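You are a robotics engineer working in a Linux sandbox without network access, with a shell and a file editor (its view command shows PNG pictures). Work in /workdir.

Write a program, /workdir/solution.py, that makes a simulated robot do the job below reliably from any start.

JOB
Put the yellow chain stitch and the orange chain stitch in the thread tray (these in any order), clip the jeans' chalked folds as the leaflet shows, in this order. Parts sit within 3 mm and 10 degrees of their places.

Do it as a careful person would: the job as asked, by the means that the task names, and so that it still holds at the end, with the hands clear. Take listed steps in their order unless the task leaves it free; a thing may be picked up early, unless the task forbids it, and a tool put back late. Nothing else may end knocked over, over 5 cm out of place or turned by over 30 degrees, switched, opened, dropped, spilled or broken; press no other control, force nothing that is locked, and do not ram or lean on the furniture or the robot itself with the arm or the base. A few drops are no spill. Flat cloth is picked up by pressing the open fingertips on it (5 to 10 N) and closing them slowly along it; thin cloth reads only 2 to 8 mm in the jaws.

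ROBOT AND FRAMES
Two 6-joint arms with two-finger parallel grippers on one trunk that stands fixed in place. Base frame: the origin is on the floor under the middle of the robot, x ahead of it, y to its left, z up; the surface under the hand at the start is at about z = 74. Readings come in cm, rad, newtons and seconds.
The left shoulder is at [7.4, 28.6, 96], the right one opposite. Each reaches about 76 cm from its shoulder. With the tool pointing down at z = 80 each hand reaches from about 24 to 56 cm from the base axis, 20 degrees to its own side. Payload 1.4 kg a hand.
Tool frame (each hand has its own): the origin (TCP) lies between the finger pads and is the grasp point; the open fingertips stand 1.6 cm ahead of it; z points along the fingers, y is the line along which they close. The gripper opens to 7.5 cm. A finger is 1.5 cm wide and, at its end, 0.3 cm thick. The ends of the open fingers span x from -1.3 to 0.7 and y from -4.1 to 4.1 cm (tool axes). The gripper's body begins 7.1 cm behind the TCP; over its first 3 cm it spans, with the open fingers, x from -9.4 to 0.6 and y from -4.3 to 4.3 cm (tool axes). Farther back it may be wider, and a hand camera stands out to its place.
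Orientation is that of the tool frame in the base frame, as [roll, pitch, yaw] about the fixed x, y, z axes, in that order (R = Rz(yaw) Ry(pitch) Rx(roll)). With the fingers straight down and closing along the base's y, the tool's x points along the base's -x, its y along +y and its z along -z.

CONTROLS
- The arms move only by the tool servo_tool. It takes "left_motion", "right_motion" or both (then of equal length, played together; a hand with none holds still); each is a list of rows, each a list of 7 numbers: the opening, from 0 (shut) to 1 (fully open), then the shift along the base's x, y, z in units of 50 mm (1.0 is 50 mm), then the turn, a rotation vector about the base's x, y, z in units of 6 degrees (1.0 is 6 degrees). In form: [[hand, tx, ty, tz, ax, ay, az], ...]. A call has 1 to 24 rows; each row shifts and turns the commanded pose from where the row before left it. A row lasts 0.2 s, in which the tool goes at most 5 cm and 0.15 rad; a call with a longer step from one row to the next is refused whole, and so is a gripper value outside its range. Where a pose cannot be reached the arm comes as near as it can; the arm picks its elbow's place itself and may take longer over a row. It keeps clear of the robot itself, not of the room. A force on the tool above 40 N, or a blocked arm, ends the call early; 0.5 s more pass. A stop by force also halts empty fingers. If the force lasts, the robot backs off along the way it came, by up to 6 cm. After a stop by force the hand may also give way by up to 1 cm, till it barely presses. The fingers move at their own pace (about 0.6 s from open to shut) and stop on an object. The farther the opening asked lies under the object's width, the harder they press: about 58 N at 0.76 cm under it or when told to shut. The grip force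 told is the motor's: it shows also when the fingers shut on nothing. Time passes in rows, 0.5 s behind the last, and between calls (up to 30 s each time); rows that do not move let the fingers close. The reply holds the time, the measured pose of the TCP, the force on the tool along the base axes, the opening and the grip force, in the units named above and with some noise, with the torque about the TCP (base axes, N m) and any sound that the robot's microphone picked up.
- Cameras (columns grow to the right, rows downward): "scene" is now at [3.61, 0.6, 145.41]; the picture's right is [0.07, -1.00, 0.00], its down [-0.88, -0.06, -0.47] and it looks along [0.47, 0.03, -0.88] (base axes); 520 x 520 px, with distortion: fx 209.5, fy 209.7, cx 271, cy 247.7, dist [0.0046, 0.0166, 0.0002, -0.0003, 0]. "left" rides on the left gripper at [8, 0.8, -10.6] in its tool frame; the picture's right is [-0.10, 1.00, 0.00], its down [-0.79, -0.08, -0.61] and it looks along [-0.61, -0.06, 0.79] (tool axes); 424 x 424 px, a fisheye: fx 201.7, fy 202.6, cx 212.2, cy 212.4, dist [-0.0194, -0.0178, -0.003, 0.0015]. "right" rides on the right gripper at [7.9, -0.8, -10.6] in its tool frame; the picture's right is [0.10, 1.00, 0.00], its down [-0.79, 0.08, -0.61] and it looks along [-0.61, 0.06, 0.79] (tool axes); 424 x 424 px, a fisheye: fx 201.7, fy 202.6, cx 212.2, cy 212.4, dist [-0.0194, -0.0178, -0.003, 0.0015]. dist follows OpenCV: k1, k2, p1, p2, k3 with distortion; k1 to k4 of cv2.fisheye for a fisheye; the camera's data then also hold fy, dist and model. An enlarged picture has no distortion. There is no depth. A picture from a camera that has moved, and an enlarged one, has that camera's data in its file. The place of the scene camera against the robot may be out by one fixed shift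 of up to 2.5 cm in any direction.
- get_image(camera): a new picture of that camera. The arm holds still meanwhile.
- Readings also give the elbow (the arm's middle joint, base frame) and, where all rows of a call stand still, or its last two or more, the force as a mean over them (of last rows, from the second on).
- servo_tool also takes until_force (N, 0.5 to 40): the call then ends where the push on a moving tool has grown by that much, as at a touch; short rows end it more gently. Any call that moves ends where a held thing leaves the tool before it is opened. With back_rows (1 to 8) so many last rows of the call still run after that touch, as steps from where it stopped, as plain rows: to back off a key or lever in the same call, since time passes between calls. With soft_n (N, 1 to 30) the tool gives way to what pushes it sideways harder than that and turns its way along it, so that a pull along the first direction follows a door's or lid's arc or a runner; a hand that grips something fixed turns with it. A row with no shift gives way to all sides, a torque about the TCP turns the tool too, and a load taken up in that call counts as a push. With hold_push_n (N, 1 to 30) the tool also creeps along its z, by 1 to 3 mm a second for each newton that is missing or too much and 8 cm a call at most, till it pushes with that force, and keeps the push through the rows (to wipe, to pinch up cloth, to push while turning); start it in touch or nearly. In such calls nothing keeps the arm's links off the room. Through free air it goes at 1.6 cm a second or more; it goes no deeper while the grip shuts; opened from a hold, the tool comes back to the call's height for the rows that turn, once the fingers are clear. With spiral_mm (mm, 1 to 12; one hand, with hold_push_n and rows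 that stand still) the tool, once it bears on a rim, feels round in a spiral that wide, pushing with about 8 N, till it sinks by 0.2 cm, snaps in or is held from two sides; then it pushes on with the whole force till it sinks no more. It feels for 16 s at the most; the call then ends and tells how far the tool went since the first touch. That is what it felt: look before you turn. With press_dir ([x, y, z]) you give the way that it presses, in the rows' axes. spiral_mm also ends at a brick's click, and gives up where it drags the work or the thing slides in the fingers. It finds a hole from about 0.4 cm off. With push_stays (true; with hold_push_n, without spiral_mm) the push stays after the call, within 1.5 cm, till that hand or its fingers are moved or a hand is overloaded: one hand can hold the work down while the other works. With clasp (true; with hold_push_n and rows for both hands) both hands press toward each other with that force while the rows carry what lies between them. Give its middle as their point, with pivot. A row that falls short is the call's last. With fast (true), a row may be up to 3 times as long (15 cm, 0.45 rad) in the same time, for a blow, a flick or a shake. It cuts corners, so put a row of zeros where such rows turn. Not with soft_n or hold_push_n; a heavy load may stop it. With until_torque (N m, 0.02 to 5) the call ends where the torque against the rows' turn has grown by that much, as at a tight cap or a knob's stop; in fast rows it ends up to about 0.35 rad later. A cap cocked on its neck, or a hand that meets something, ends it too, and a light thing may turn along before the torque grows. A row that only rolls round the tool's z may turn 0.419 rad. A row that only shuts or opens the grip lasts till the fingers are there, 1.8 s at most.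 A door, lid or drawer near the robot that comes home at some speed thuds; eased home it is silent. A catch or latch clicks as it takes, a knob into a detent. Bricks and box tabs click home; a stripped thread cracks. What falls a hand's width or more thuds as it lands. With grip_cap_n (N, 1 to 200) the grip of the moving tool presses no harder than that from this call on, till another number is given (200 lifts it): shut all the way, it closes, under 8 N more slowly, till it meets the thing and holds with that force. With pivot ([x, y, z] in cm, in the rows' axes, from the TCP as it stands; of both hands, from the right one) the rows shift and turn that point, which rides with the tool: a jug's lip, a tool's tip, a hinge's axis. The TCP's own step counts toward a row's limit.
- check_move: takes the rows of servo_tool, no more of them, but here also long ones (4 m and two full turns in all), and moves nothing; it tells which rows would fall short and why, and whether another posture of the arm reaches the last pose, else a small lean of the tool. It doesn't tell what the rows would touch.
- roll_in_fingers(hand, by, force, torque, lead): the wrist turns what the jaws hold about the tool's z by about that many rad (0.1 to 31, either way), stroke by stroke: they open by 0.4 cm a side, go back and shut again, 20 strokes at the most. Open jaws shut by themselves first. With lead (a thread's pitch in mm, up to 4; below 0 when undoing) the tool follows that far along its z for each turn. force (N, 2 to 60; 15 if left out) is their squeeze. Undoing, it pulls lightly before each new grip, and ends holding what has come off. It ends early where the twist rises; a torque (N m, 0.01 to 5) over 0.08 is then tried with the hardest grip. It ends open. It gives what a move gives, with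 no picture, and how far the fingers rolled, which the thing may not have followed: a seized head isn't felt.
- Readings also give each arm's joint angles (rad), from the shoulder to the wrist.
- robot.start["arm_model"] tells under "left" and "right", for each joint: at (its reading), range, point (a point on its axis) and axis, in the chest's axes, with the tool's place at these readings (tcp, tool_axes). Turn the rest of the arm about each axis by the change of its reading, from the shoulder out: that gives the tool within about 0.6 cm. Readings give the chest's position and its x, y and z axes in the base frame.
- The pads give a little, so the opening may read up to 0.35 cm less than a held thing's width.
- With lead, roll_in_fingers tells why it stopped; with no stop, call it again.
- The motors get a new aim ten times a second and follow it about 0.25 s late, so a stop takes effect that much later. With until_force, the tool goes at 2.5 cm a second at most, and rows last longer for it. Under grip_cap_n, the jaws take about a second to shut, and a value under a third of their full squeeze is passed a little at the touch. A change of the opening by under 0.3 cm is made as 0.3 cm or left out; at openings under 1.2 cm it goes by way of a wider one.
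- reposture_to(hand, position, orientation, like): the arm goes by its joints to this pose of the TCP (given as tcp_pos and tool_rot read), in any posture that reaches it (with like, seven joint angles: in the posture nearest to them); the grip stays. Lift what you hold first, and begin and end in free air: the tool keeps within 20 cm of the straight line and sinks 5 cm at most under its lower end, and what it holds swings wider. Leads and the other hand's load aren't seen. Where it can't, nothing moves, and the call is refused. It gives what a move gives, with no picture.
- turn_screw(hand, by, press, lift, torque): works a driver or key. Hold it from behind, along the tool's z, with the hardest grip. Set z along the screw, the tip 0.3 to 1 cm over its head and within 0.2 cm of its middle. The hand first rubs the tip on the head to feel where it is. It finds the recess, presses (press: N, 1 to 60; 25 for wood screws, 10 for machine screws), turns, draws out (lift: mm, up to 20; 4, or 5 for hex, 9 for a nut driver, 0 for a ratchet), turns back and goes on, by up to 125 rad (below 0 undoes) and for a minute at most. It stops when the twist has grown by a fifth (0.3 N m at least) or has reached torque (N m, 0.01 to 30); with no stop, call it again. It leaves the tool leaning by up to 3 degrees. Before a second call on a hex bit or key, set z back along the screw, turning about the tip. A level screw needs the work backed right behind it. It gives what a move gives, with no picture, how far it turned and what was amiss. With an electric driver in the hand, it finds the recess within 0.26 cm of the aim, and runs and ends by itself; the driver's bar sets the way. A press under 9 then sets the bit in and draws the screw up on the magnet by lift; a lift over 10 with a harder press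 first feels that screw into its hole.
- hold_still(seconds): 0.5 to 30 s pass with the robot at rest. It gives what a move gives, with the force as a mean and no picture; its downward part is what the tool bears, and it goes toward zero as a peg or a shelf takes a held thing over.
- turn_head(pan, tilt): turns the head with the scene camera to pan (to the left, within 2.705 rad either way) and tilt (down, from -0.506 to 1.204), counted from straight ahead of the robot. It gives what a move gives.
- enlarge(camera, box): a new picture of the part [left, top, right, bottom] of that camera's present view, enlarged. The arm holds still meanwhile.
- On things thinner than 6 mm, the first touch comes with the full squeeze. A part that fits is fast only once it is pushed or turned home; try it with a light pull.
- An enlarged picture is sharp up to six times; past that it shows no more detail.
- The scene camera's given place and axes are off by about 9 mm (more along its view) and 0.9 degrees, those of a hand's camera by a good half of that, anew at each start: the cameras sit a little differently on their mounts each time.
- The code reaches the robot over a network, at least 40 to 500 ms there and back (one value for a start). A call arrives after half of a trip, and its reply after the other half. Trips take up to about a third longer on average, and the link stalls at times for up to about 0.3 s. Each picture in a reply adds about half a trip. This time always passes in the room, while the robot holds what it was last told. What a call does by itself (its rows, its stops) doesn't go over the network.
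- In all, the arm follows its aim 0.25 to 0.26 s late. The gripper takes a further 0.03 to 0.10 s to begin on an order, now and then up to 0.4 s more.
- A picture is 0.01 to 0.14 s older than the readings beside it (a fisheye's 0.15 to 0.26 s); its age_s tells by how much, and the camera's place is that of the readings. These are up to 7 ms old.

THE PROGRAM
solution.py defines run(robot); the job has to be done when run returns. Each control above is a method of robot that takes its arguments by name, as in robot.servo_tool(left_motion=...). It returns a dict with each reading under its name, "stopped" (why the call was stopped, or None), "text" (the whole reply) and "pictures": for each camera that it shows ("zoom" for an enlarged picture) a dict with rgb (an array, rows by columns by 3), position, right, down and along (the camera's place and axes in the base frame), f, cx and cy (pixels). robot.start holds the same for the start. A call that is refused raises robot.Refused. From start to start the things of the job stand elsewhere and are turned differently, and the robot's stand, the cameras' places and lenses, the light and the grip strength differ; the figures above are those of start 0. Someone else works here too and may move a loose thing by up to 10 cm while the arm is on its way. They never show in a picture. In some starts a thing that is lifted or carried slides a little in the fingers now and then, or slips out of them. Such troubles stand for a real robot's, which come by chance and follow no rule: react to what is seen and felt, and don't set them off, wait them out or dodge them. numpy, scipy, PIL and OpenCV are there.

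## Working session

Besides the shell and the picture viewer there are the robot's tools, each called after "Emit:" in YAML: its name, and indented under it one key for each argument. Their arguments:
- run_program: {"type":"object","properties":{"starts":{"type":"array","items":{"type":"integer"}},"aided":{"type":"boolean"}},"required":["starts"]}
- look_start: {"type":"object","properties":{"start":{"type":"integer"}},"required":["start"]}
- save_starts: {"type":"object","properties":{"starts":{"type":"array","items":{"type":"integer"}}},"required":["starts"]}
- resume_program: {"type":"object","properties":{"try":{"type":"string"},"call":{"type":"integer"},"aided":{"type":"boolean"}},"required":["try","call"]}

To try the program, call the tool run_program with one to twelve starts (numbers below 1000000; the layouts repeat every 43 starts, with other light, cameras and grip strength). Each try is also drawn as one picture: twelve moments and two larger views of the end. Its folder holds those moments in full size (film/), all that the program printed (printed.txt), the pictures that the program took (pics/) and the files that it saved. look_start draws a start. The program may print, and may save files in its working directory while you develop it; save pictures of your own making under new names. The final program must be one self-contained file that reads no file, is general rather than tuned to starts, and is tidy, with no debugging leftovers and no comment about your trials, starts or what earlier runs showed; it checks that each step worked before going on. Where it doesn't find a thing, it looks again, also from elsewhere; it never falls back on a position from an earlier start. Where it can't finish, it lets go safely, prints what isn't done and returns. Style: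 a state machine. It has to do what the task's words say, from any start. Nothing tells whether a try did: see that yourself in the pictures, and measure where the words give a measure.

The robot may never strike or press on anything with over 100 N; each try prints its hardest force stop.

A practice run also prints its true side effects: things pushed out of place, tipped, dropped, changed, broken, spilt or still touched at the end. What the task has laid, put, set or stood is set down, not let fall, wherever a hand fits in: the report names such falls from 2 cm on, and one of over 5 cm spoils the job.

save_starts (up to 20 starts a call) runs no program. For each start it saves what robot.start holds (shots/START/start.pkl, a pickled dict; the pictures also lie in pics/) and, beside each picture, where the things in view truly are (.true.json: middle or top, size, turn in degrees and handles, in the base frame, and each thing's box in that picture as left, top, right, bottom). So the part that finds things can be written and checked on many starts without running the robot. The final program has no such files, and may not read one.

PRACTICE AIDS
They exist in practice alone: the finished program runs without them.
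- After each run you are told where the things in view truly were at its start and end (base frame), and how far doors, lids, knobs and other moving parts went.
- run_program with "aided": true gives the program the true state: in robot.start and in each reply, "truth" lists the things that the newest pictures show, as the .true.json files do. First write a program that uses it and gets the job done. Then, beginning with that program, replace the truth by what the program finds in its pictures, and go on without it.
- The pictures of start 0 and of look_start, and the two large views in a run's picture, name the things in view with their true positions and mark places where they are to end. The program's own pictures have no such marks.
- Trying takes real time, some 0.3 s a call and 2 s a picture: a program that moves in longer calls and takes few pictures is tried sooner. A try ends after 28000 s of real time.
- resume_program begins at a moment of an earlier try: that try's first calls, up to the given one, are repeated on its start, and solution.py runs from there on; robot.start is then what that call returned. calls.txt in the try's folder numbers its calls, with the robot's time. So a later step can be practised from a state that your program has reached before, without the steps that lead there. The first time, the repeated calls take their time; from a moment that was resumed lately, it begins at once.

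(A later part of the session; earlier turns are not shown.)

```bash
cd /workdir && cat src/e_clips.py src/f_threads.py src/g_plan.py
```

```text
# ---------------------------------------------------------------- finding clips

STANDING = np.eye(3)
LYING = turn([(0, np.pi / 2, 0)])[0] @ turn([(0, 0, 0), (0, 0, np.pi / 2)])        # narrow or wide face up
TINTS = {'red': ((1.0, -1.5, 0.5), 0.45), 'green': ((-0.7, 1.0, -0.3), 0.15)}      # log colour weights, margin
SLIDE = np.diag([0.25, 0.25, 0, 0, 0, 0.25])[[0, 1, 5]]                            # motions on level ground
PLACES = lattice(np.arange(-26, 26, 0.4), np.arange(-60, 40, 0.4))                 # where a clip may be,
PLACES = PLACES[(PLACES[:, 0] < 19) | (PLACES[:, 1] < -24)]                        # short of the leaflet's drawings


class Clip:
    """A clip's colour and the pose of its middle: x along the slot, z from the jaws to the top."""

    def __init__(self, colour, pose, match=1.0):
        self.colour, self.size, self.pose, self.match = colour, CLIP_SIZE[colour], pose, match

    @property
    def position(self):
        return self.pose[:3, 3]

    def corners(self, margin=0.0):
        return apply(self.pose, corners(self.size / 2 + margin))


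def at_rest(colour, rotations, places, terrain):
    """Poses of clips turned by rotations that rest on the ground at places (x, y)."""
    height = terrain.height(terrain.ground, places) + np.abs(rotations[..., 2, :]) @ CLIP_SIZE[colour] / 2
    return rigid(rotations, np.stack(np.broadcast_arrays(places[..., 0], places[..., 1], height), -1))


def clip_surface(colour, spacing):
    """Points on a clip, their normals, and their areas: negative on the steel spring, zero on the slot."""
    size, points, normals, areas = CLIP_SIZE[colour], [], [], []
    counts = np.round(size / spacing).astype(int)
    for axis, side in itertools.product(range(3), (-1, 1)):
        face = lattice(*[[side / 2] if k == axis else (np.arange(n) + 0.5) / n - 0.5 for k, n in enumerate(counts)]) * size
        x, y, above_jaws = (face + (0, 0, size[2] / 2 - JAW_LENGTH[colour])).T
        plastic = np.where((np.abs(x) < 0.25) & (np.abs(above_jaws - 0.5) < 0.5), -1.0, 1.0)
        points.append(face)
        normals.append(np.tile(np.eye(3)[axis] * side, (len(face), 1)))
        slot = np.where(above_jaws > 0, 0, np.where(above_jaws > 0.3 - JAW_LENGTH[colour], 0.24, 0.36))      # half its width
        areas.append(plastic * (np.abs(y) >= slot) * size.prod() / size[axis] / len(face))
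    return np.vstack(points), np.vstack(normals), np.concatenate(areas)


def tinted(view, colour):
    """An image that is 1 where the colour stands out from the mat or the table around it, and -1 elsewhere."""
    weights, margin = TINTS[colour]
    tint = np.log(cv2.GaussianBlur(view.rgb, (0, 0), 0.9) + 3) @ np.float32(weights)
    mat = view.footprint(lattice(*[np.linspace(-h - 0.2, h + 0.2, round(h)) for h in MAT_HALF], (MAT_Z,)))
    bare = view.footprint(lattice(*[np.linspace(-h, h, round(h)) for h in (15, 16)], (JEANS_Z,))) == 0
    level = np.zeros_like(tint)
    for area, usual in ((mat == 0, 0.0), (mat > 0, 0.15 * (colour == 'green'))):
        values = tint[area & bare & (view.clear > 0)]
        level[area] = np.clip(np.median(values), usual - 0.06, usual + 0.1) if len(values) > 2000 else usual
    return np.clip(2.5 * ((tint - level) / margin - 1), -1, 1)


class ClipFinder:
    """Fits clips of one colour to located views. The pixels of the other known clips count for nothing."""

    def __init__(self, views, colour, terrain, others=()):
        self.views, self.colour, self.terrain = views, colour, terrain
        self.evidence = [tinted(view, colour) * view.clear * (tinted(view, other) < 0)
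                         for view in views for other in TINTS if other != colour]
        for clip in others:
            self.explain(clip)

    def explain(self, clip):
        if clip.colour == self.colour:
            for view, evidence in zip(self.views, self.evidence):
                if view.shows(clip.corners()).any():
                    view.paint(evidence, clip.corners(0.08), 0.0)

    def scorer(self, spacing, near, solid=True):
        """A function that rates clip poses by the area of matching pixels that they cover, less the others.

        What the terrain hides of a clip at the pose near is left out, unless solid is false.
        """
        points, normals, areas = clip_surface(self.colour, spacing)
        layers = []
        for view, evidence in zip(self.views, self.evidence):
            hidden = self.terrain.hides(apply(near, points), view.pose[:3, 3]) if solid else False
            blur = np.clip(0.35 * spacing * view.pixels_per_cm(near[:3, 3]), 0.3, 8)
            layers.append((view, cv2.GaussianBlur(evidence, (0, 0), blur),
                           areas * ~np.bool_(hidden) * length(view.pose[:3, 3] - near[:3, 3]) ** 2))

        def score(poses, best_case=False):
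            total = 0
            for view, evidence, weights in layers:
                cameras = inverse(poses) @ view.pose
                rays = cameras[..., None, :3, 3] - points
                values = sample(evidence, view.project(points, cameras))
                values = np.abs(values) * np.sign(weights) if best_case else values
                total = total + (values * np.maximum(dot(rays, normals), 0) / dot(rays, rays) ** 1.5) @ weights
            return total
        return score

    def refine(self, pose, motions, solid=True):
        """The best pose that these motions (rows of six, as for nudge) reach from pose, and its score."""
        score = self.scorer(0.17, pose, solid)
        step = search(lambda trials: 20 * score(nudge(pose, trials @ motions)), np.ones(len(motions)), len(motions) * 30)
        pose = nudge(pose, step @ motions)
        return score(pose), Clip(self.colour, pose, score(pose) / max(score(pose, best_case=True), 1.5))

    def best(self, places):
        """The clip that fits best around the places (x, y), standing, lying or leaning. None if there is none."""
        ground = np.c_[places, self.terrain.height(self.terrain.ground, places)]
        votes = sum(np.maximum(*(sample(evidence, view.project(ground + UP * height)) for height in (0.6, 2.8)))
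                    for view, evidence in zip(self.views, self.evidence))
        places = places[np.argsort(-votes)[:min(400, (votes > 0.5).sum())]]
        if not len(places):
            return None
        yaws = turn(np.radians(np.arange(0, 180, 22.5))[:, None] * UP)
        rough = self.scorer(0.5, rigid(position=(*np.median(places, 0), MAT_Z)), solid=False)
        seeds = [at_rest(self.colour, yaws @ rotation, places[:, None], self.terrain).reshape(-1, 4, 4)
                 for rotation in (STANDING, LYING[0])]
        scores = [rough(poses) for poses in seeds]
        fits = []
        for poses, score in zip(seeds, scores):
            if score.max() >= 0.6 * np.max(scores):
                pose = poses[score.argmax()]
                flips = turn([(0, 0, 0), (0, 0, np.pi)][:1 if pose[2, 2] > 0.5 else 2])
                rolls = turn([(0, 0, 0), (0, 0, np.pi / 2)])
                for flip, roll in itertools.product(flips, rolls):
                    fits.append(self.refine(at_rest(self.colour, flip @ pose[:3, :3] @ roll, pose[:2, 3], self.terrain), SLIDE))
        if not fits:
            return None
        score, clip = max(fits, key=lambda fit: fit[0] * abs(fit[1].match))
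        if clip.match < 0.75 and length(np.ptp([view.pose[:3, 3] for view in self.views], axis=0)) > 8:
            free_score, free = max((self.refine(fit.pose, np.diag([0.4] * 3 + [0.25] * 3)) for _, fit in fits),
                                   key=lambda fit: fit[0])
            if free.match > clip.match + 0.12 and free_score > score:
                clip = free
        return clip if clip.match > 0.45 else None

    def all(self, places, most):
        clips = []
        while len(clips) < most and (clip := self.best(places)):
            clips.append(clip)
            self.explain(clip)
        return clips


def squared_up(held):
    """A clip's pose in the tool frame once the closing fingers have centred it and laid its faces flat."""
    normal = held[:3, np.abs(held[1, :3]).argmax()]
    return nudge(held, np.r_[0, -held[1, 3], 0, np.cross(normal * np.sign(normal[1]), (0, 1, 0))])


def held_pose(view, arm, clip, held, terrain, others):
    """The pose of a held clip in the tool frame, refitted on the end that sticks out from the fingers.

    One camera cannot tell a level shift from a slide down the fingers. A small change is taken for the
    former, a large one for the latter.
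    """
    tool = view.pose @ inverse(arm.calibration.eye())
    pose, closing = tool @ held, tool[:3, 1]
    level = np.cross(closing, UP) / length(np.cross(closing, UP))
    shaded = apply(tool, corners((0.9, 1.0, 0.9)) + (0, 0, 0.3))
    finder = ClipFinder([view.without([shaded])], clip.colour, terrain, others)
    shift = gap(finder.refine(pose, np.r_[0.25 * level, 0, 0, 0][None])[1].pose, pose)
    pose = nudge(pose, shift * np.exp(-(length(shift) / 0.22) ** 2))
    return inverse(tool) @ finder.refine(pose, np.r_[0.4 * np.cross(level, closing), 0, 0, 0][None])[1].pose


# ---------------------------------------------------------------- finding threads

def thread_pixels(view, scale):
    """The pixels on thin yellow or orange lines in an enlarged view of about scale pixels a cm."""
    red, _, blue = np.moveaxis(np.log(cv2.GaussianBlur(view.rgb, (0, 0), 0.8) + 12), -1, 0)
    kernel = cv2.getStructuringElement(cv2.MORPH_ELLIPSE, (2 * int(0.2 * scale) + 5,) * 2)
    warmth = cv2.morphologyEx(red - blue, cv2.MORPH_TOPHAT, kernel)
    inside = cv2.erode(view.clear, kernel, borderValue=0) > 0
    for rim in ring(rectangle(*np.add(MAT_HALF, 0.4))):                     # the board's rim is such a line too
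        inside &= view.footprint((along([rim], MAT_Z - 0.4, 2)[0][:, None] + corners((0.6, 0.6, 0.5))).reshape(-1, 3)) == 0
    return np.argwhere((warmth > 0.2) & (warmth > 0.6 * cv2.dilate(warmth, kernel)) & inside)[:, ::-1]


def shows_thread(view, point):
    scale = view.pixels_per_cm(point)
    return (length(thread_pixels(view, scale) - view.project([point])) < 0.7 * scale).sum() > 0.3 * scale


def find_strands(views, frames, terrain):
    """Points on each stretch of thread in enlarged views, taking it to lie draped over the things."""
    drape, points = terrain.drape(), []
    for view in views:
        camera = view.pose[:3, 3]
        hits = view.hit(thread_pixels(view, view.picture['f'] / (camera[2] - MAT_Z)), terrain, drape)
        points.append(hits[camera[2] - hits[:, 2] > 0.62 * length(camera - hits)])           # not seen at a graze
    points = np.vstack(points)
    return link_up(points[~is_trimming(points, frames)])


def is_trimming(points, frames):
    """Which points lie on thin warm-coloured things that are no loose thread: racks and stitching."""
    x, y, _ = apply(inverse(frames['jeans']), points).T
    x = np.abs(x)
    stitched = (x < 1.6) & (y < 11.2) | ((x < 0.9) | (np.abs(x - FOLDS[1][0]) < 1.0)) & (y < 15.2)
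    return stitched | (np.abs(points[:, 0]) > 21) | (y < -20)


def link_up(points, shortest=2.5):
    """The points thinned out and grouped into strands, without the specks."""
    if not len(points):
        return []
    cells = np.unique(np.round(points[:, :2] / STRAND_CELL), axis=0, return_inverse=True)[1].ravel()
    points = np.stack([np.bincount(cells, column) for column in points.T], 1) / np.bincount(cells)[:, None]
    count, labels = connected_components(cdist(points[:, :2], points[:, :2]) < 0.55)
    return [strand for strand in (points[labels == k] for k in range(count)) if length(np.ptp(strand, axis=0)) > shortest]


def in_tray(points, frames):
    return (np.abs(apply(inverse(frames['tray']), points)[:, :2]) < np.subtract(TRAY_HALF, 0.3)).all(1)


def from_seam(points, frames):
    """How far points lie from where the chain stitches leave the seam."""
    return cdist(points, apply(frames['jeans'], lattice((-SEAM_X, SEAM_X), SEAM_ENDS[1:], (JEANS_Z,)))).min(1)


# ---------------------------------------------------------------- planning grasps

HOVER = 3.5                                       # how far a hand rises straight up from a grasp
JAW_ROOM = 1.4                                    # how much wider than a thing the fingers open
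HALF_TURN = planar((0, 0, np.pi))                 # a clip looks the same after it
Grasp = namedtuple('Grasp', 'arm tool width cost')                     # the cost is infinite if there is no way


def effort(arm, tools, opening, terrain, steepest=62, lowest=0.03, margin=0.25):
    """How awkward these tool poses are for the arm; infinite where it cannot take them."""
    shape, tools = tools.shape[:-2], tools.reshape(-1, 4, 4)
    tilt = np.degrees(np.arccos(np.clip(-tools[:, 2, 2], -1, 1)))
    cost = np.where((tilt < steepest) & (np.abs(tools[:, 2, 1]) < 0.4), (np.maximum(tilt - 15, 0) / 28) ** 2, np.inf)
    points = hand_points(arm, opening)
    fingers, body = points[points[:, 2] > -3], points[points[:, 2] <= -3]
    for room, least, weight in ((lambda poses: terrain.clearance(poses, fingers, margin), lowest, 0),
                                (lambda poses: terrain.clearance(poses, body, 0.75), 0.5, 0.6),
                                (arm.slack, 0.3, 0.7),
                                (lambda poses: arm.slack(raised(poses, HOVER)), 0.0, 0)):
        live = np.isfinite(cost)
        if live.any():
            spare = room(tools[live]) - least
            cost[live] += np.where(spare > 0, weight / (np.abs(spare) + 0.5), np.inf)
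    live = np.isfinite(cost)
    cost[live] += 0.8 * (terrain.clearance(tools[live], fingers, 0.75) < lowest)
    return cost.reshape(shape)


def thread_grasp(arm, points, wanted, terrain):
    """The best way to pinch a thread at one of the wanted points: near an end, off the ground if it can be.

    The longer part of the thread had best leave the fingers on the side away from the camera.
    """
    tools, costs = [], []
    options = lattice(np.arange(-45, 46, 15), np.arange(0, 46, 7.5))
    for point in points[wanted]:
        distances = length(points - point)
        around = points[distances < 1.2, :2]
        course = np.linalg.eigh((around - around.mean(0)).T @ (around - around.mean(0)))[1][:, 1]
        longer_side = points[distances < 3].mean(0) - point
        height = point[2] - terrain.height(terrain.ground, point)
        for x, y in (course, -course):
            rotations = pointing(np.degrees(np.arctan2(y, x)) + options[:, 0], options[:, 1])
            poses = rigid(rotations, point - rotations @ PINCH)
            tips = apply(poses, [(FINGER_FRONT, 0, 1.6), (-0.25, 0, 1.6)])[..., 2].min(1)
            tools.append(raised(poses, np.maximum(0, point[2] - height + 0.05 - tips)))
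            costs.append(4 * abs(length(longer_side) - 0.8) - 7 * min(height, 1.0) + (options[:, 0] / 35) ** 2
                         + options[:, 1] / 12 * (height < 0.5) + 6 * (dot(longer_side[:2], np.array([x, y])) < 0))
    tools = np.concatenate(tools)
    costs = np.concatenate(costs) + effort(arm, tools, THREAD_OPENING, terrain, lowest=-0.05, margin=-0.25)
    return Grasp(arm, tools[costs.argmin()], 0.0, costs.min())


class Planner:
    """Finds grasps that take a clip to its goal, by way of rests on the flat of the jeans where needed.

    A rest lets the other hand take over, or the same hand take a new grip to stand a lying clip up.
    """
    TRANSFER = 1.5                                # cost of one more pick and place
    SPOTS = ((-11, -13), (-6, -13), (6, -13), (11, -13), (-11, -6), (-5, -5), (5, -5), (11, -6),
             (-11.5, 1), (11.5, 1), (-4.5, 1), (4.5, 1))

    def __init__(self, arms, clip, goal, frames, terrain):
        self.arms, self.terrain, self.size = arms, terrain, clip.size
        self.goals = np.array([goal, goal @ HALF_TURN])
        self.grips, self.widths, self.penalties = self.list_grips()
        yaws = turn(np.radians(np.arange(0, 360, 30))[:, None] * UP)
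        rotations = (yaws[:, None] @ [STANDING, *LYING, *(LYING @ HALF_TURN[:3, :3])]).reshape(-1, 3, 3)
        spots = apply(frames['jeans'], np.c_[self.SPOTS, np.zeros(len(self.SPOTS))])[:, None, :2]
        rests = at_rest(clip.colour, rotations, spots, terrain).reshape(-1, 4, 4)
        self.rests = rests[terrain.clearance(rests, lattice(*np.linspace(-0.5, 0.5, 3) * clip.size[:, None]), 1.0) > -0.1]
        self.onward = None                        # for each rest, the cost of getting from there to the goal
        self.tables = {}

    def list_grips(self):
        """Tool poses in the clip's frame: on its wide faces, on its narrow faces, or end to end."""
        grips, widths, penalties = [], [], []
        for heading, (below_top, pad, penalty) in itertools.product((0, 90, 180, 270), ((1.15, 1.1, 0), (1.0, 1.45, 0.4))):
            rotations = pointing(heading, np.arange(-126, 127, 6))
            grips += list(rigid(rotations, UP * (self.size[2] / 2 - below_top) - rotations @ (0.1, 0, pad)))
            widths += [self.size[int(heading % 180 == 0)]] * len(rotations)
            penalties += [penalty + 0.9 * (heading % 180 > 0)] * len(rotations)
        for roll in (-1, 1):
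            rotations = turn(np.radians(np.arange(0, 360, 15))[:, None] * UP) @ turn((roll * np.pi / 2, 0, 0))
            grips += list(rigid(rotations, -rotations @ (0.1, 0, 1.4)))
            widths += [self.size[2]] * len(rotations)
            penalties += [2.0] * len(rotations)
        return np.array(grips), np.array(widths), np.array(penalties)

    def efforts(self, arm, poses, **limits):
        """A table of the efforts of holding a clip at each of the poses by each of the grips."""
        table = np.empty((len(poses), len(self.grips)))
        for width in np.unique(self.widths):
            chosen = self.widths == width
            table[:, chosen] = effort(arm, poses[:, None] @ self.grips[chosen], width + JAW_ROOM, self.terrain, **limits)
        return table

    def after(self, arm):
        """For each grip, the cost of all that is left to do once the arm holds the clip by it."""
        cost = self.efforts(arm, self.goals, steepest=40).min(0) * 1.5
        if self.onward is not None:
            cost = np.minimum(cost, (self.tables[arm] + self.onward[:, None]).min(0))
        return cost + self.penalties + self.TRANSFER

    def include_rests(self):
        if self.onward is None:
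            self.tables = {arm: self.efforts(arm, self.rests) for arm in self.arms}
            for _ in range(3):
                self.onward = np.min([(self.tables[arm] + self.after(arm)).min(1) for arm in self.arms], 0)

    def pick(self, pose, like=None):
        """The best way to take hold of the clip at pose, leaning towards a grasp like the one given."""
        options = []
        for arm in self.arms:
            costs = self.efforts(arm, pose[None])[0] + self.after(arm)
            if like:
                costs += np.minimum(3 * length(gap(pose @ self.grips, like.tool)[:, 3:]) + (arm is not like.arm), 1.5)
            k = costs.argmin()
            options.append(Grasp(arm, pose @ self.grips[k], self.widths[k], costs[k]))
        return min(options, key=lambda grasp: grasp.cost)

    def place(self, arm, held, width):
        """Where best to set down a clip whose pose in the tool frame is held."""
        direct = effort(arm, self.goals @ inverse(held), width + JAW_ROOM, self.terrain, steepest=45) * 1.5
        if direct.min() < 2.5:
            return self.goals[direct.argmin()]
        self.include_rests()
        by_rest = effort(arm, self.rests @ inverse(held), width + JAW_ROOM, self.terrain, 66, -0.2) + self.onward
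        costs = np.r_[direct, by_rest]
        return np.concatenate([self.goals, self.rests])[costs.argmin()] if np.isfinite(costs.min()) else None
```

```bash
cd /workdir && cat src/h_station.py
```

```text
# ---------------------------------------------------------------- the robot, and what it knows of the table

class Lost(Exception):
    """The pictures do not agree with where the board is believed to be."""


class Station:
    """Takes and locates pictures, and moves one arm at a time clear of all that is known to be on the table."""
    HEAD_POSES = ((0, 1.05), (0.25, 0.95), (-0.25, 0.95), (0, 1.2))
    TOURS = {'left': (((0, 20), 0, 10, 28), ((0, 18), -60, 10, 24), ((0, 20), 40, 25, 22), ((0, 8), -20, 30, 22),
                      ((0, 16), -90, 15, 20), ((0, 24), 20, 20, 26)),
             'right': (((0, -26), 0, 10, 28), ((0, -30), 60, 10, 24), ((0, -30), -60, 20, 24), ((-3, -20), 30, 30, 22),
                       ((0, -24), -30, 10, 20), ((5, -28), 20, 20, 26))}          # point, heading, tilt, distance

    def __init__(self, robot):
        self.robot = robot
        self.arms = self.left, self.right = Arm(robot, 'left'), Arm(robot, 'right')
        self.clips = []                           # the clips that stand or lie somewhere
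        self.scene = None                         # the scene camera's whole view
        self.unlocated = 0                        # hand pictures in a row that could not be located
        self.adopt(planar((43, 0, 0)))

    def adopt(self, board):
        """Start afresh from this pose of the board in the robot's base frame."""
        self.base = inverse(board)
        self.frames = {'board': np.eye(4), 'jeans': np.eye(4), 'tray': planar((0, TRAY_Y, 0))}
        for arm in self.arms:
            arm.calibration.reset(board)

    def others(self, clip=None):
        return [other for other in self.clips if other is not clip]

    def terrain(self, without=None):
        return Terrain(self.frames, self.base, self.others(without))

    # ---- moving

    def go(self, arm, goal, held=None):
        """Travel to goal with the other arm out of the way. held gives the points of a load in the tool frame."""
        self.park(self.right if arm is self.left else self.left)
        self.travel(arm, goal, held)

    def travel(self, arm, goal, held=None):
        terrain, points = self.terrain(), hand_points(arm, arm.opening)
        points = points if held is None else np.vstack([points, held])
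        arm.travel(goal, lambda path: terrain.clearance(path, points, 1.0).min())

    def park(self, *arms):
        for arm in arms:
            if not arm.parked:
                side = 1 if arm is self.left else -1
                self.travel(arm, arm.calibration.true(rigid(pointing(30 * side, 15), (28, 43 * side, 101))))
                arm.parked = True

    def viewpoint(self, arm, point, heading, tilt, distance):
        """The free tool pose nearest to this heading, tilt and distance that shows point. Also how near it is."""
        options = lattice(np.arange(-120, 121, 10), np.arange(-10, 51, 5), distance + np.array([-2, 0, 3, 7]))
        rotations = pointing(options[:, 0], options[:, 1])
        ahead = arm.calibration.eye()[:3, 3] + options[:, 2:] * (-0.26, 0, 0.966)
        poses = rigid(rotations, point - (rotations @ ahead[..., None])[..., 0])
        free = (arm.slack(poses) > 0.8) & (self.terrain().clearance(poses, hand_points(arm, arm.opening), 1.0) > 1.5)
        cost = (((options - (heading, tilt, distance)) / (20, 10, 3)) ** 2).sum(1) + 1e3 * ~free
        return poses[cost.argmin()], cost.min()

    def visit(self, arm, point, heading, tilt, distance):
        """Bring a hand's camera to a viewpoint; the other hand stands in where this one cannot get near."""
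        options = {hand: self.viewpoint(hand, point, heading, tilt, distance) for hand in self.arms}
        arm = min(options, key=lambda hand: options[hand][1] + 25 * (hand is not arm))
        self.go(arm, options[arm][0])
        return arm

    # ---- seeing

    def enlarge(self, camera, view, points):
        """An enlarged view of the part of view that shows the points."""
        pixels, size = view.project(points), len(view.rgb)
        half = np.clip(np.ptp(pixels, axis=0).max() / 2, size / 12, size * 0.4)
        middle = np.clip((pixels.max(0) + pixels.min(0)) / 2, half, size - half)
        while view.fisheye and length(np.abs(middle - size / 2) + half) > 0.55 * size:       # stay within the lens's circle
            middle, half = middle + 0.02 * (size / 2 - middle), max(0.98 * half, size / 12)
        reply = self.robot.enlarge(camera=camera, box=[int(edge) for edge in (*(middle - half), *(middle + half))])
        return View(reply['pictures']['zoom'], view.pose)

    def locate(self, views, spread, clips, jeans_spread):
        """Fit the views' common pose to the board's lines, trying the grid's neighbouring squares if need be."""
        guess = views[0].pose
        bare = [view.without([clip.corners(0.3) for clip in clips]) for view in views]

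        def starts():
            if spread[:3].max() + 20 * spread[3:].max() < 0.9:
                yield guess, spread
            for wide in (spread * 1.2, np.maximum(2 * spread, np.repeat([1.5, 0.03], 3))):
                rough = nudge(guess, search_outlines(bare[0], self.frames, lambda step: nudge(guess, step), wide)[0])
                yield rough, wide
            for x, y in ((0, 1), (0, -1), (1, 0), (-1, 0)):
                yield planar((x * GRID_PITCH[0], y * GRID_PITCH[1], 0)) @ rough, wide

        for pose, prior in starts():
            for view in bare:
                view.pose = pose
            fix = fit_lines(bare, prior, self.frames, jeans_spread)
            if fix.good:
                for view in views:
                    view.pose = fix.pose
                return fix
        return None

    def look(self, arm, *regions, held=None):
        """The hand's whole view and enlarged views of the regions (point clouds), located; the arm learns from it."""
        arm.rest()
        read, calibration = arm.reading(), arm.calibration
        guess = calibration.model(read, calibration.values) @ calibration.eye()
        views = [View(self.robot.get_image(camera=arm.side)['pictures'][arm.side], guess)]
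        views += [self.enlarge(arm.side, views[0], points) for points in regions]
        for view in views:
            view.hide_hand(arm.width(), calibration.eye())
        fix = self.locate(views, calibration.uncertainty(read), self.clips + ([held] if held else []), (0.03, 0.03, 0.001))
        self.unlocated = 0 if fix else self.unlocated + 1
        if fix:
            calibration.learn(read, fix)
            self.frames['jeans'] = fix.jeans
        elif self.unlocated > 3:
            self.unlocated = 0
            raise Lost
        return views

    def find_board(self, attempt):
        """Find the board, the jeans and the tray with the scene camera. Tells whether they were found."""
        self.park(*self.arms)
        pan, tilt = self.HEAD_POSES[attempt % len(self.HEAD_POSES)]
        self.robot.turn_head(pan=pan, tilt=tilt)
        picture = self.robot.get_image(camera='scene')['pictures']['scene']
        camera = reported_pose(picture)
        table = self.enlarge('scene', View(picture, camera), lattice((20, 70), (-60, 50), (MAT_Z,)))
        self.adopt(planar((43, 0, 0)))
        place, contrast = search_outlines(table, {'board': np.eye(4)} if attempt % 2 else self.frames,
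                                          lambda trials: inverse(planar(trials + (43, 0, 0))) @ camera, np.array([10, 12, 0.1]))
        self.adopt(planar(place + (43, 0, 0)))
        table.pose = self.base @ camera
        for name in ('jeans', 'tray'):
            self.find_again(name, table, 1.5)
        self.scene = View(picture, table.pose)
        return contrast > 0.25

    def find_again(self, name, view, tolerance):
        """Search a view for the outline of the jeans or the tray, and take its place from there if it has moved."""
        frame = self.frames[name]
        finds = [search_outlines(view, {name: np.eye(4)}, lambda trials: inverse(frame @ planar(trials)) @ view.pose,
                                 np.array(spread)) for spread in ((0.5, 0.5, 0.02), (6, 6, 0.3))]
        place, contrast = finds[int(finds[1][1] > finds[0][1] + 0.15)]
        if contrast > 0.3 and length(place * (1, 1, 13)) > tolerance:
            self.frames[name] = frame @ planar(place)

    def calibrate(self, arm):
        """Look at the board from several sides until the arm's readings can be trusted. Tells whether they can."""
        calibration, fingers = arm.calibration, []
        arm.opening = FULL_OPENING
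        for (x, y), *direction in self.TOURS[arm.side]:
            point = np.array([x, y, MAT_Z])
            self.go(arm, self.viewpoint(arm, point, *direction)[0])
            whole = self.look(arm, point + corners((9, 9, 0)))[0]
            if len(fingers) < 2:
                fingers.append(self.enlarge(arm.side, View(whole.picture, calibration.nominal_eye),
                                            FINGERTIPS + corners((0, 5.5, 0))))
                calibration.tips = find_fingertips(fingers, calibration.nominal_eye, arm.width())
            if len(calibration.sightings) >= 4:
                return True
        return False

    def overview(self, *regions):
        """Enlarged scene views of the whole board and of the regions, located, with both arms parked."""
        self.park(*self.arms)
        views = [self.enlarge('scene', self.scene, points) for points in (lattice((-22, 22), (-55, 42), (MAT_Z,)), *regions)]
        fix = self.locate(views, np.repeat([1.5, 0.02], 3), self.clips, (0.03, 0.03, 0.001))
        if fix:
            self.scene.pose = fix.pose
        return views
```

```bash
cd /workdir && cat src/i_job.py
```

```text
# ---------------------------------------------------------------- the job

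class Stuck(Exception):
    """A step has been tried too often."""


class Job:
    """The state machine. Each state is a method that returns the next state."""
    THREAD_VIEWS = (('jeans', (0, 16), -85, 10, 25), ('tray', (0, -1), -85, 0, 26), ('tray', (0, 1), 80, 0, 26))
    SWEEP = ((0, -28), (-10, -38), (10, -38), (-12, -20), (12, -20), (0, -48), (0, -8), (0, 8), (0, 24), (-18, 0))

    def __init__(self, robot):
        self.station = Station(robot)
        self.tries = Counter()
        self.threads_done = False
        self.clean_looks = 0                      # views in a row that showed no thread outside the tray
        self.marks = [(colour, mark) for colour, marks in MARKS.items() for mark in marks]
        self.placed = {}                          # the clips that were seen to sit right, by their mark's number
        self.unseen = []                          # the clips that have not been seen from close by yet
        self.grasp = self.strand = self.clip = self.planner = self.held = self.goal = None
        self.holding = None                       # 'thread' or 'clip' while a hand holds one

    def run(self):
        state = self.survey
        while state:
            try:
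                state = state()
            except Blocked:
                state = self.recover
            except Lost:
                state = self.start_over
            except (Stuck, self.station.robot.Refused) as trouble:
                state = None if state == self.give_up else self.give_up
                print('Stopping:', trouble)
        self.report()

    def count(self, what, most):
        """Count one more try of something and return how many went before."""
        if self.tries[what] >= most:
            raise Stuck(f'could not {what}')
        self.tries[what] += 1
        return self.tries[what] - 1

    def report(self):
        if not self.threads_done:
            print('Not done: the chain stitches are not both in the thread tray.')
        for number, (colour, mark) in enumerate(self.marks):
            if number not in self.placed:
                print(f'Not done: no {colour} clip sits right at the mark at x = {mark[0]:.1f}, y = {mark[1]:.1f} cm.')

    # ---- getting started

    def survey(self):
        """Find the board with the scene camera, and calibrate both arms on it."""
        station = self.station
        station.clips, self.placed, self.unseen = [], {}, []
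        if not station.find_board(self.count('find the board', 6)):
            return self.survey
        if not all(station.calibrate(arm) for arm in (station.right, station.left)):
            return self.survey
        return self.find_clips if self.threads_done else self.find_thread

    # ---- the threads

    def find_thread(self):
        """Look over the seam's end, the tray and their surroundings. Thread outside the tray is to be taken next."""
        station = self.station
        self.count('get the threads into the tray', 40)
        name, (x, y), *direction = self.THREAD_VIEWS[self.clean_looks % len(self.THREAD_VIEWS)]
        middle = apply(station.frames[name], [(x, y, MAT_Z)])[0]
        arm = station.visit(station.left, middle, *direction)
        views = station.look(arm, *(middle + corners((9, 9, 0)) + (x, 0, 0) for x in (-7.5, 7.5)))
        if name == 'tray':
            station.find_again('tray', views[0], 1.5)
        strands = find_strands(views[1:], station.frames, station.terrain())
        stray = [strand for strand in strands if (~in_tray(strand, station.frames)).sum() > 1]
        if stray:
            self.strand = min(stray, key=lambda strand: from_seam(strand, station.frames).min())
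            return self.reach_thread
        self.clean_looks += 1
        self.threads_done = self.clean_looks >= len(self.THREAD_VIEWS)
        return self.find_clips if self.threads_done else self.find_thread

    def is_sewn(self):
        return from_seam(self.strand, self.station.frames).min() < 3.5

    def plan_pinch(self, arms):
        frames, strand = self.station.frames, self.strand
        distances = from_seam(strand, frames)
        wanted = distances > distances.max() - 3 if self.is_sewn() else ~in_tray(strand, frames)
        terrain = self.station.terrain()
        return min((thread_grasp(arm, strand, wanted, terrain) for arm in arms), key=lambda grasp: grasp.cost)

    def reach_thread(self):
        """Hover over the thread and make sure that it is still there."""
        station = self.station
        self.grasp = self.plan_pinch([station.left])
        if not np.isfinite(self.grasp.cost):
            self.count('reach a thread', 4)
            return self.find_thread
        arm, tool = self.grasp.arm, self.grasp.tool
        arm.opening, self.clean_looks = THREAD_OPENING, 0
        station.go(arm, raised(tool, HOVER))
        pinch = self.strand[length(self.strand - apply(tool, [PINCH])).argmin()]
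        view = station.look(arm, pinch + corners((3, 3, 0)))[1]
        return self.pinch_thread if shows_thread(view, pinch) else self.find_thread

    def pinch_thread(self):
        arm, tool = self.grasp.arm, self.grasp.tool
        arm.glide(tool, pace=0.7)
        arm.settle(tool)
        if self.station.terrain().clearance(tool, FINGERTIPS, 0) < 0.3:
            arm.shift(-0.6 * UP)                  # the fingertips must bear on the ground to get under a thread
        arm.grip(0, grip_cap_n=200)
        self.holding = 'thread'
        return self.pull_thread if self.is_sewn() else self.lay_thread

    def pull_thread(self):
        """Draw the thread out along its seam, so that the jeans are not lifted."""
        arm, tool = self.grasp.arm, self.grasp.tool
        start, end = tool[:3, 3].copy(), apply(self.station.frames['jeans'], [(0, SEAM_ENDS[1] + THREAD_LENGTH + 2.3, 80.5)])[0]
        start[2] = end[2]
        heading = np.degrees(np.arctan2(-tool[1, 0], -tool[0, 0]))
        arm.glide(rigid(tool[:3, :3], start + 2 * (end - start) / length(end - start)), arm.leaning(end, heading), pace=0.8)
        return self.lay_thread

    def lay_thread(self):
        """Lift the thread until it hangs over one end of the tray, lay it down towards the other, and let go."""
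        arm, tool, tray = self.grasp.arm, self.grasp.tool, self.station.frames['tray']
        near = self.strand[length(self.strand - tool[:3, 3]) < 5]
        side = -np.sign(dot(near.mean(0) - apply(tool, [PINCH])[0], tool[:3, 0] * (1, 1, 0)))
        lane = (1.0, 0.0)[self.count('lay the threads', 12) % 2]
        heading = np.degrees(np.arctan2(tray[1, 0], tray[0, 0]))
        path = [arm.leaning(point, heading) for point in apply(tray, [
            (side * x, lane, z) for x, z in ((5.5, 102), (5.5, 96), (1.5, 88), (-4, 81), (-8.5, 78.2), (-8.5, TRAY_FLOOR + 2))])]
        arm.glide(raised(arm.pose(), 6), path[0], pace=1.2)
        arm.rest(4.0)
        arm.glide(*path[1:], pace=0.7)
        arm.grip(THREAD_OPENING + 1)
        self.holding = None
        arm.glide(raised(path[-1], 6))
        return self.find_thread

    # ---- finding the clips

    def next_mark(self):
        return next((number for number in range(len(self.marks)) if number not in self.placed), None)

    def seat(self, number):
        """The pose of a clip that sits right at a mark."""
        colour, (x, y) = self.marks[number]
        return self.station.frames['jeans'] @ rigid(turn(UP * np.pi / 2), (x, y, JEANS_Z + CLIP_SIZE[colour][2] / 2))

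    def loose(self, colour):
        return [clip for clip in self.station.clips if clip.colour == colour and clip not in self.placed.values()]

    def forget(self, clip):
        self.station.clips = self.station.others(clip)
        self.unseen = [other for other in self.unseen if other is not clip]
        self.placed = {number: other for number, other in self.placed.items() if other is not clip}

    def add_missing(self, views, places):
        """Search the views for as many clips as are not accounted for."""
        station = self.station
        for colour, marks in MARKS.items():
            missing = len(marks) - sum(clip.colour == colour for clip in station.clips)
            found = ClipFinder(views, colour, station.terrain(), station.clips).all(places, missing) if missing else []
            station.clips += found
            self.unseen += found

    def find_clips(self):
        """Bring the list of clips up to date from the scene camera, and from a hand's if that is not enough."""
        station = self.station
        self.count('find the clips', 40)
        views = station.overview(*(lattice((-20, 20), ys, (76,)) for ys in ((-58, -15), (-22, 20))))
        terrain = station.terrain()
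        for clip in list(station.clips):
            if ClipFinder(views[1:], clip.colour, terrain).refine(clip.pose, SLIDE * 0.5)[1].match < 0.3:
                self.forget(clip)
        self.add_missing(views[1:], PLACES)
        return self.inspect_clips

    def sweep(self):
        """Search one more part of the table with a hand's camera."""
        station = self.station
        attempt = self.count('find a missing clip', 2 * len(self.SWEEP))
        point = np.array([*self.SWEEP[attempt % len(self.SWEEP)], MAT_Z])
        arm = station.visit(station.right if point[1] < 5 else station.left, point, (-20, 40)[attempt >= len(self.SWEEP)], 15, 28)
        self.add_missing(station.look(arm, point + corners((13, 13, 0)))[1:], PLACES)
        return self.inspect_clips

    def refit(self, clip, views, reach):
        """Fit a known clip anew within reach of where it was. Tells whether it is there; if not it is forgotten."""
        station = self.station
        places = clip.position[:2] + lattice(*[np.linspace(-reach, reach, 11)] * 2)
        found = ClipFinder(views, clip.colour, station.terrain(), station.others(clip)).best(places)
        if found:
            clip.pose, clip.match = found.pose, found.match
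        else:
            self.forget(clip)
        return bool(found)

    def inspect_clips(self):
        """Look from close by at the clips that were only seen from afar."""
        station = self.station
        if not self.unseen:
            return self.choose_clip
        self.count('inspect the clips', 60)
        group = sorted(self.unseen, key=lambda clip: length(clip.position - self.unseen[0].position))[:2]
        group = [clip for clip in group if length(clip.position - group[0].position) < 7]
        middle = np.mean([clip.position for clip in group], 0)
        arm = station.visit(station.right if middle[1] < 5 else station.left, middle, 30, 15, 20)
        views = station.look(arm, *(clip.position + corners((3.5, 3.5, 1)) for clip in group))
        for clip, view in zip(group, views[1:]):
            self.unseen.remove(clip)
            self.refit(clip, [view], 2.0)
        return self.inspect_clips

    # ---- placing a clip

    def choose_clip(self):
        """Choose the clip for the next mark, and the hand and grip to take it with."""
        station, number = self.station, self.next_mark()
        if number is None:
            return self.final_check
        seat, clips = self.seat(number), self.loose(self.marks[number][0])
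        if not clips:
            return self.sweep
        self.count(f'clip mark {number + 1}', 12)
        in_the_way = [clip for clip in clips if length((clip.position - seat[:3, 3])[:2]) < 2.5]
        planners = {clip: Planner(station.arms, clip, seat, station.frames, station.terrain(clip))
                    for clip in in_the_way or ([self.clip] if self.clip in clips else clips)}
        grasps = {clip: planner.pick(clip.pose) for clip, planner in planners.items()}
        if min(grasp.cost for grasp in grasps.values()) > 6:
            for clip, planner in planners.items():
                planner.include_rests()
                grasps[clip] = planner.pick(clip.pose)
        self.clip = min(grasps, key=lambda clip: grasps[clip].cost)
        self.grasp, self.planner = grasps[self.clip], planners[self.clip]
        if np.isfinite(self.grasp.cost):
            return self.reach_clip
        for clip in clips:
            self.forget(clip)
        return self.find_clips

    def reach_clip(self):
        """Hover over the clip and see exactly where it is now."""
        station, clip = self.station, self.clip
        for _ in range(3):
            arm, tool = self.grasp.arm, self.grasp.tool
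            arm.opening = self.grasp.width + JAW_ROOM
            station.go(arm, raised(tool, HOVER))
            if not self.refit(clip, station.look(arm, clip.position + corners((3, 3, 1)))[1:], 0.8):
                return self.find_clips
            self.grasp = self.planner.pick(clip.pose, like=self.grasp)
            if not np.isfinite(self.grasp.cost):
                break
            step = gap(self.grasp.tool, tool)
            if self.grasp.arm is arm and length(step[:3]) < 1.0 and length(step[3:]) < 0.3:
                return self.grip_clip
        return self.choose_clip

    def grip_clip(self):
        """Close the fingers on the clip, and check by their width that they hold it as planned."""
        clip, (arm, tool, width, _) = self.clip, self.grasp
        arm.opening = width + JAW_ROOM
        arm.glide(raised(tool, HOVER), tool, pace=0.8)
        arm.settle(tool)
        arm.grip(0, grip_cap_n=30)
        self.forget(clip)
        held = inverse(arm.pose()) @ clip.pose
        if width < 2 and abs(arm.width() + 0.08 - width) > abs(arm.width() + 0.08 - (clip.size[:2].sum() - width)) + 0.06:
            held, width = held @ planar((0, 0, np.pi / 2)), clip.size[:2].sum() - width
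        if not -0.36 < arm.width() - width < 0.2:
            arm.grip(width + JAW_ROOM + 0.5)
            arm.glide(raised(tool, HOVER + 2))
            return self.find_clips
        self.held, self.grasp, self.holding = squared_up(held), self.grasp._replace(width=width), 'clip'
        return self.carry_clip

    def carry_clip(self):
        """Carry the clip to just over its mark, or over a rest on the way there."""
        arm = self.grasp.arm
        self.count(f'carry a clip to mark {self.next_mark() + 1}', 16)
        self.goal = self.planner.place(arm, self.held, self.grasp.width)
        self.station.go(arm, raised(self.goal @ inverse(self.held), self.drop()), self.load())
        return self.set_clip

    def load(self):
        return apply(self.held, corners(self.clip.size / 2))

    def drop(self):
        """How far above its goal the clip hovers: just clear of the fold."""
        terrain = self.station.terrain()
        return 0.6 + max(0.4, -terrain.clearance(self.goal, lattice(*np.linspace(-0.5, 0.5, 3) * self.clip.size[:, None]), 0.25))

    def lower(self, height):
        """See where the hand is and how the clip sits in it, then bring the clip down to height over its goal.

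        Tells whether it got there, rather than being held up on the way.
        """
        station, arm, clip = self.station, self.grasp.arm, self.clip
        clip.pose = arm.pose() @ self.held
        view = station.look(arm, clip.position + corners((2.5, 2.5, 2)), held=clip)[1]
        if abs(arm.width() - self.grasp.width) > 0.45:
            raise Blocked('the clip has left the fingers')
        self.held = held_pose(view, arm, clip, self.held, station.terrain(), station.clips)
        tool = raised(self.goal @ inverse(self.held), height)
        foot = apply(inverse(tool), [(*self.goal[:2, 3], JEANS_Z + height)])[0]
        if length(arm.miss(tool, foot)[:2]) > 0.25:
            arm.settle(raised(tool, -arm.miss(tool, foot)[2]), foot)
        for _ in range(10):
            x, y, z = arm.miss(tool, foot)
            if z > -0.12 or arm.lead()[2] < -1.0:
                break
            arm.shift(np.array([0.8 * x, 0.8 * y, max(z, -0.6 if height else -0.35)]))
        return z > -0.4

    def set_clip(self):
        """Feed the clip over the fold, set it down, press it home and let go."""
        arm, clip = self.grasp.arm, self.clip
        if not self.lower(0.6):
            arm.glide(raised(arm.pose(), 2))
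            return self.carry_clip
        self.lower(0)
        for _ in range(4):
            if arm.lead()[2] < -0.8:
                break
            arm.shift(-0.9 * UP)
        arm.shift(-0.7 * arm.lead()[2] * UP)
        arm.grip(self.grasp.width + JAW_ROOM)
        self.holding, clip.pose = None, self.goal
        self.station.clips.append(clip)
        arm.glide(raised(arm.pose(), HOVER + 1), pace=0.8)
        return self.check_clip

    def check_clip(self):
        """Look at the clip from two sides. It counts as placed only if it is seen to sit right down at its mark."""
        station, arm, clip, number = self.station, self.grasp.arm, self.clip, self.next_mark()
        region, seat = clip.position + corners((2.5, 2.5, 2)), self.seat(number)
        views = station.look(arm, region)[1:]
        if length(clip.position - seat[:3, 3]) > 1:
            return self.choose_clip if self.refit(clip, views, 1.0) else self.find_clips
        heading = np.degrees(np.arctan2(-arm.pose()[1, 0], -arm.pose()[0, 0]))
        arm = station.visit(arm, clip.position, heading - 70 * np.sign(heading), 15, 19)
        views += station.look(arm, region)[1:]
        finder = ClipFinder(views, clip.colour, station.terrain(), station.others(clip))
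        found = finder.refine(clip.pose, np.diag([0.2, 0.2, 0.2, 0.05, 0.05, 0.05]))[1]
        if found.match < 0.7:
            self.forget(clip)
            return self.find_clips
        clip.pose = found.pose
        error = min((gap(clip.pose, pose) for pose in (seat, seat @ HALF_TURN)), key=lambda step: length(step[3:]))
        across, along_fold, up = np.abs(error[:3] @ self.station.frames['jeans'][:3, :3])
        tolerance = 0.17 if self.tries[f'clip mark {number + 1}'] < 4 else 0.26
        if along_fold < tolerance and max(across, up) < 0.3 and length(error[3:]) < 0.14:
            self.placed[number] = clip
        return self.choose_clip

    # ---- ending, and getting out of trouble

    def final_check(self):
        """With the hands clear, see that all is still in its place."""
        station = self.station
        views = station.overview(lattice((-10, 10), (-8, 16), (79,)))
        for clip in list(self.placed.values()):
            if ClipFinder(views[1:], clip.colour, station.terrain()).refine(clip.pose, SLIDE * 0.5)[1].match < 0.4:
                self.forget(clip)
        return None if self.next_mark() is None else self.find_clips

    def put_down(self):
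        """Lower whatever the hand still holds to just above what lies under it, open the fingers and rise."""
        arm = self.grasp.arm
        if self.holding == 'thread' or self.holding and arm.width() > 0.6:
            points = np.vstack([hand_points(arm, arm.width() + JAW_ROOM), *([self.load()] if self.holding == 'clip' else [])])
            self.holding = None
            arm.glide(raised(arm.pose(), 0.1 - self.station.terrain().clearance(arm.pose(), points, 0.25)))
        self.holding = None
        arm.grip(min(arm.width() + JAW_ROOM, FULL_OPENING))
        arm.glide(raised(arm.pose(), HOVER + 2))

    def recover(self):
        """After a move that was stopped, or a load that was lost: get clear and look afresh."""
        self.count('move freely', 16)
        if self.grasp:
            self.put_down()
        return self.find_clips if self.threads_done else self.find_thread

    def start_over(self):
        if self.grasp:
            self.put_down()
        return self.survey

    def give_up(self):
        try:
            if self.holding:
                self.put_down()
            self.station.park(*self.station.arms)
        except Blocked:
            print('A hand could not be moved clear.')


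def run(robot):
    Job(robot).run()
```

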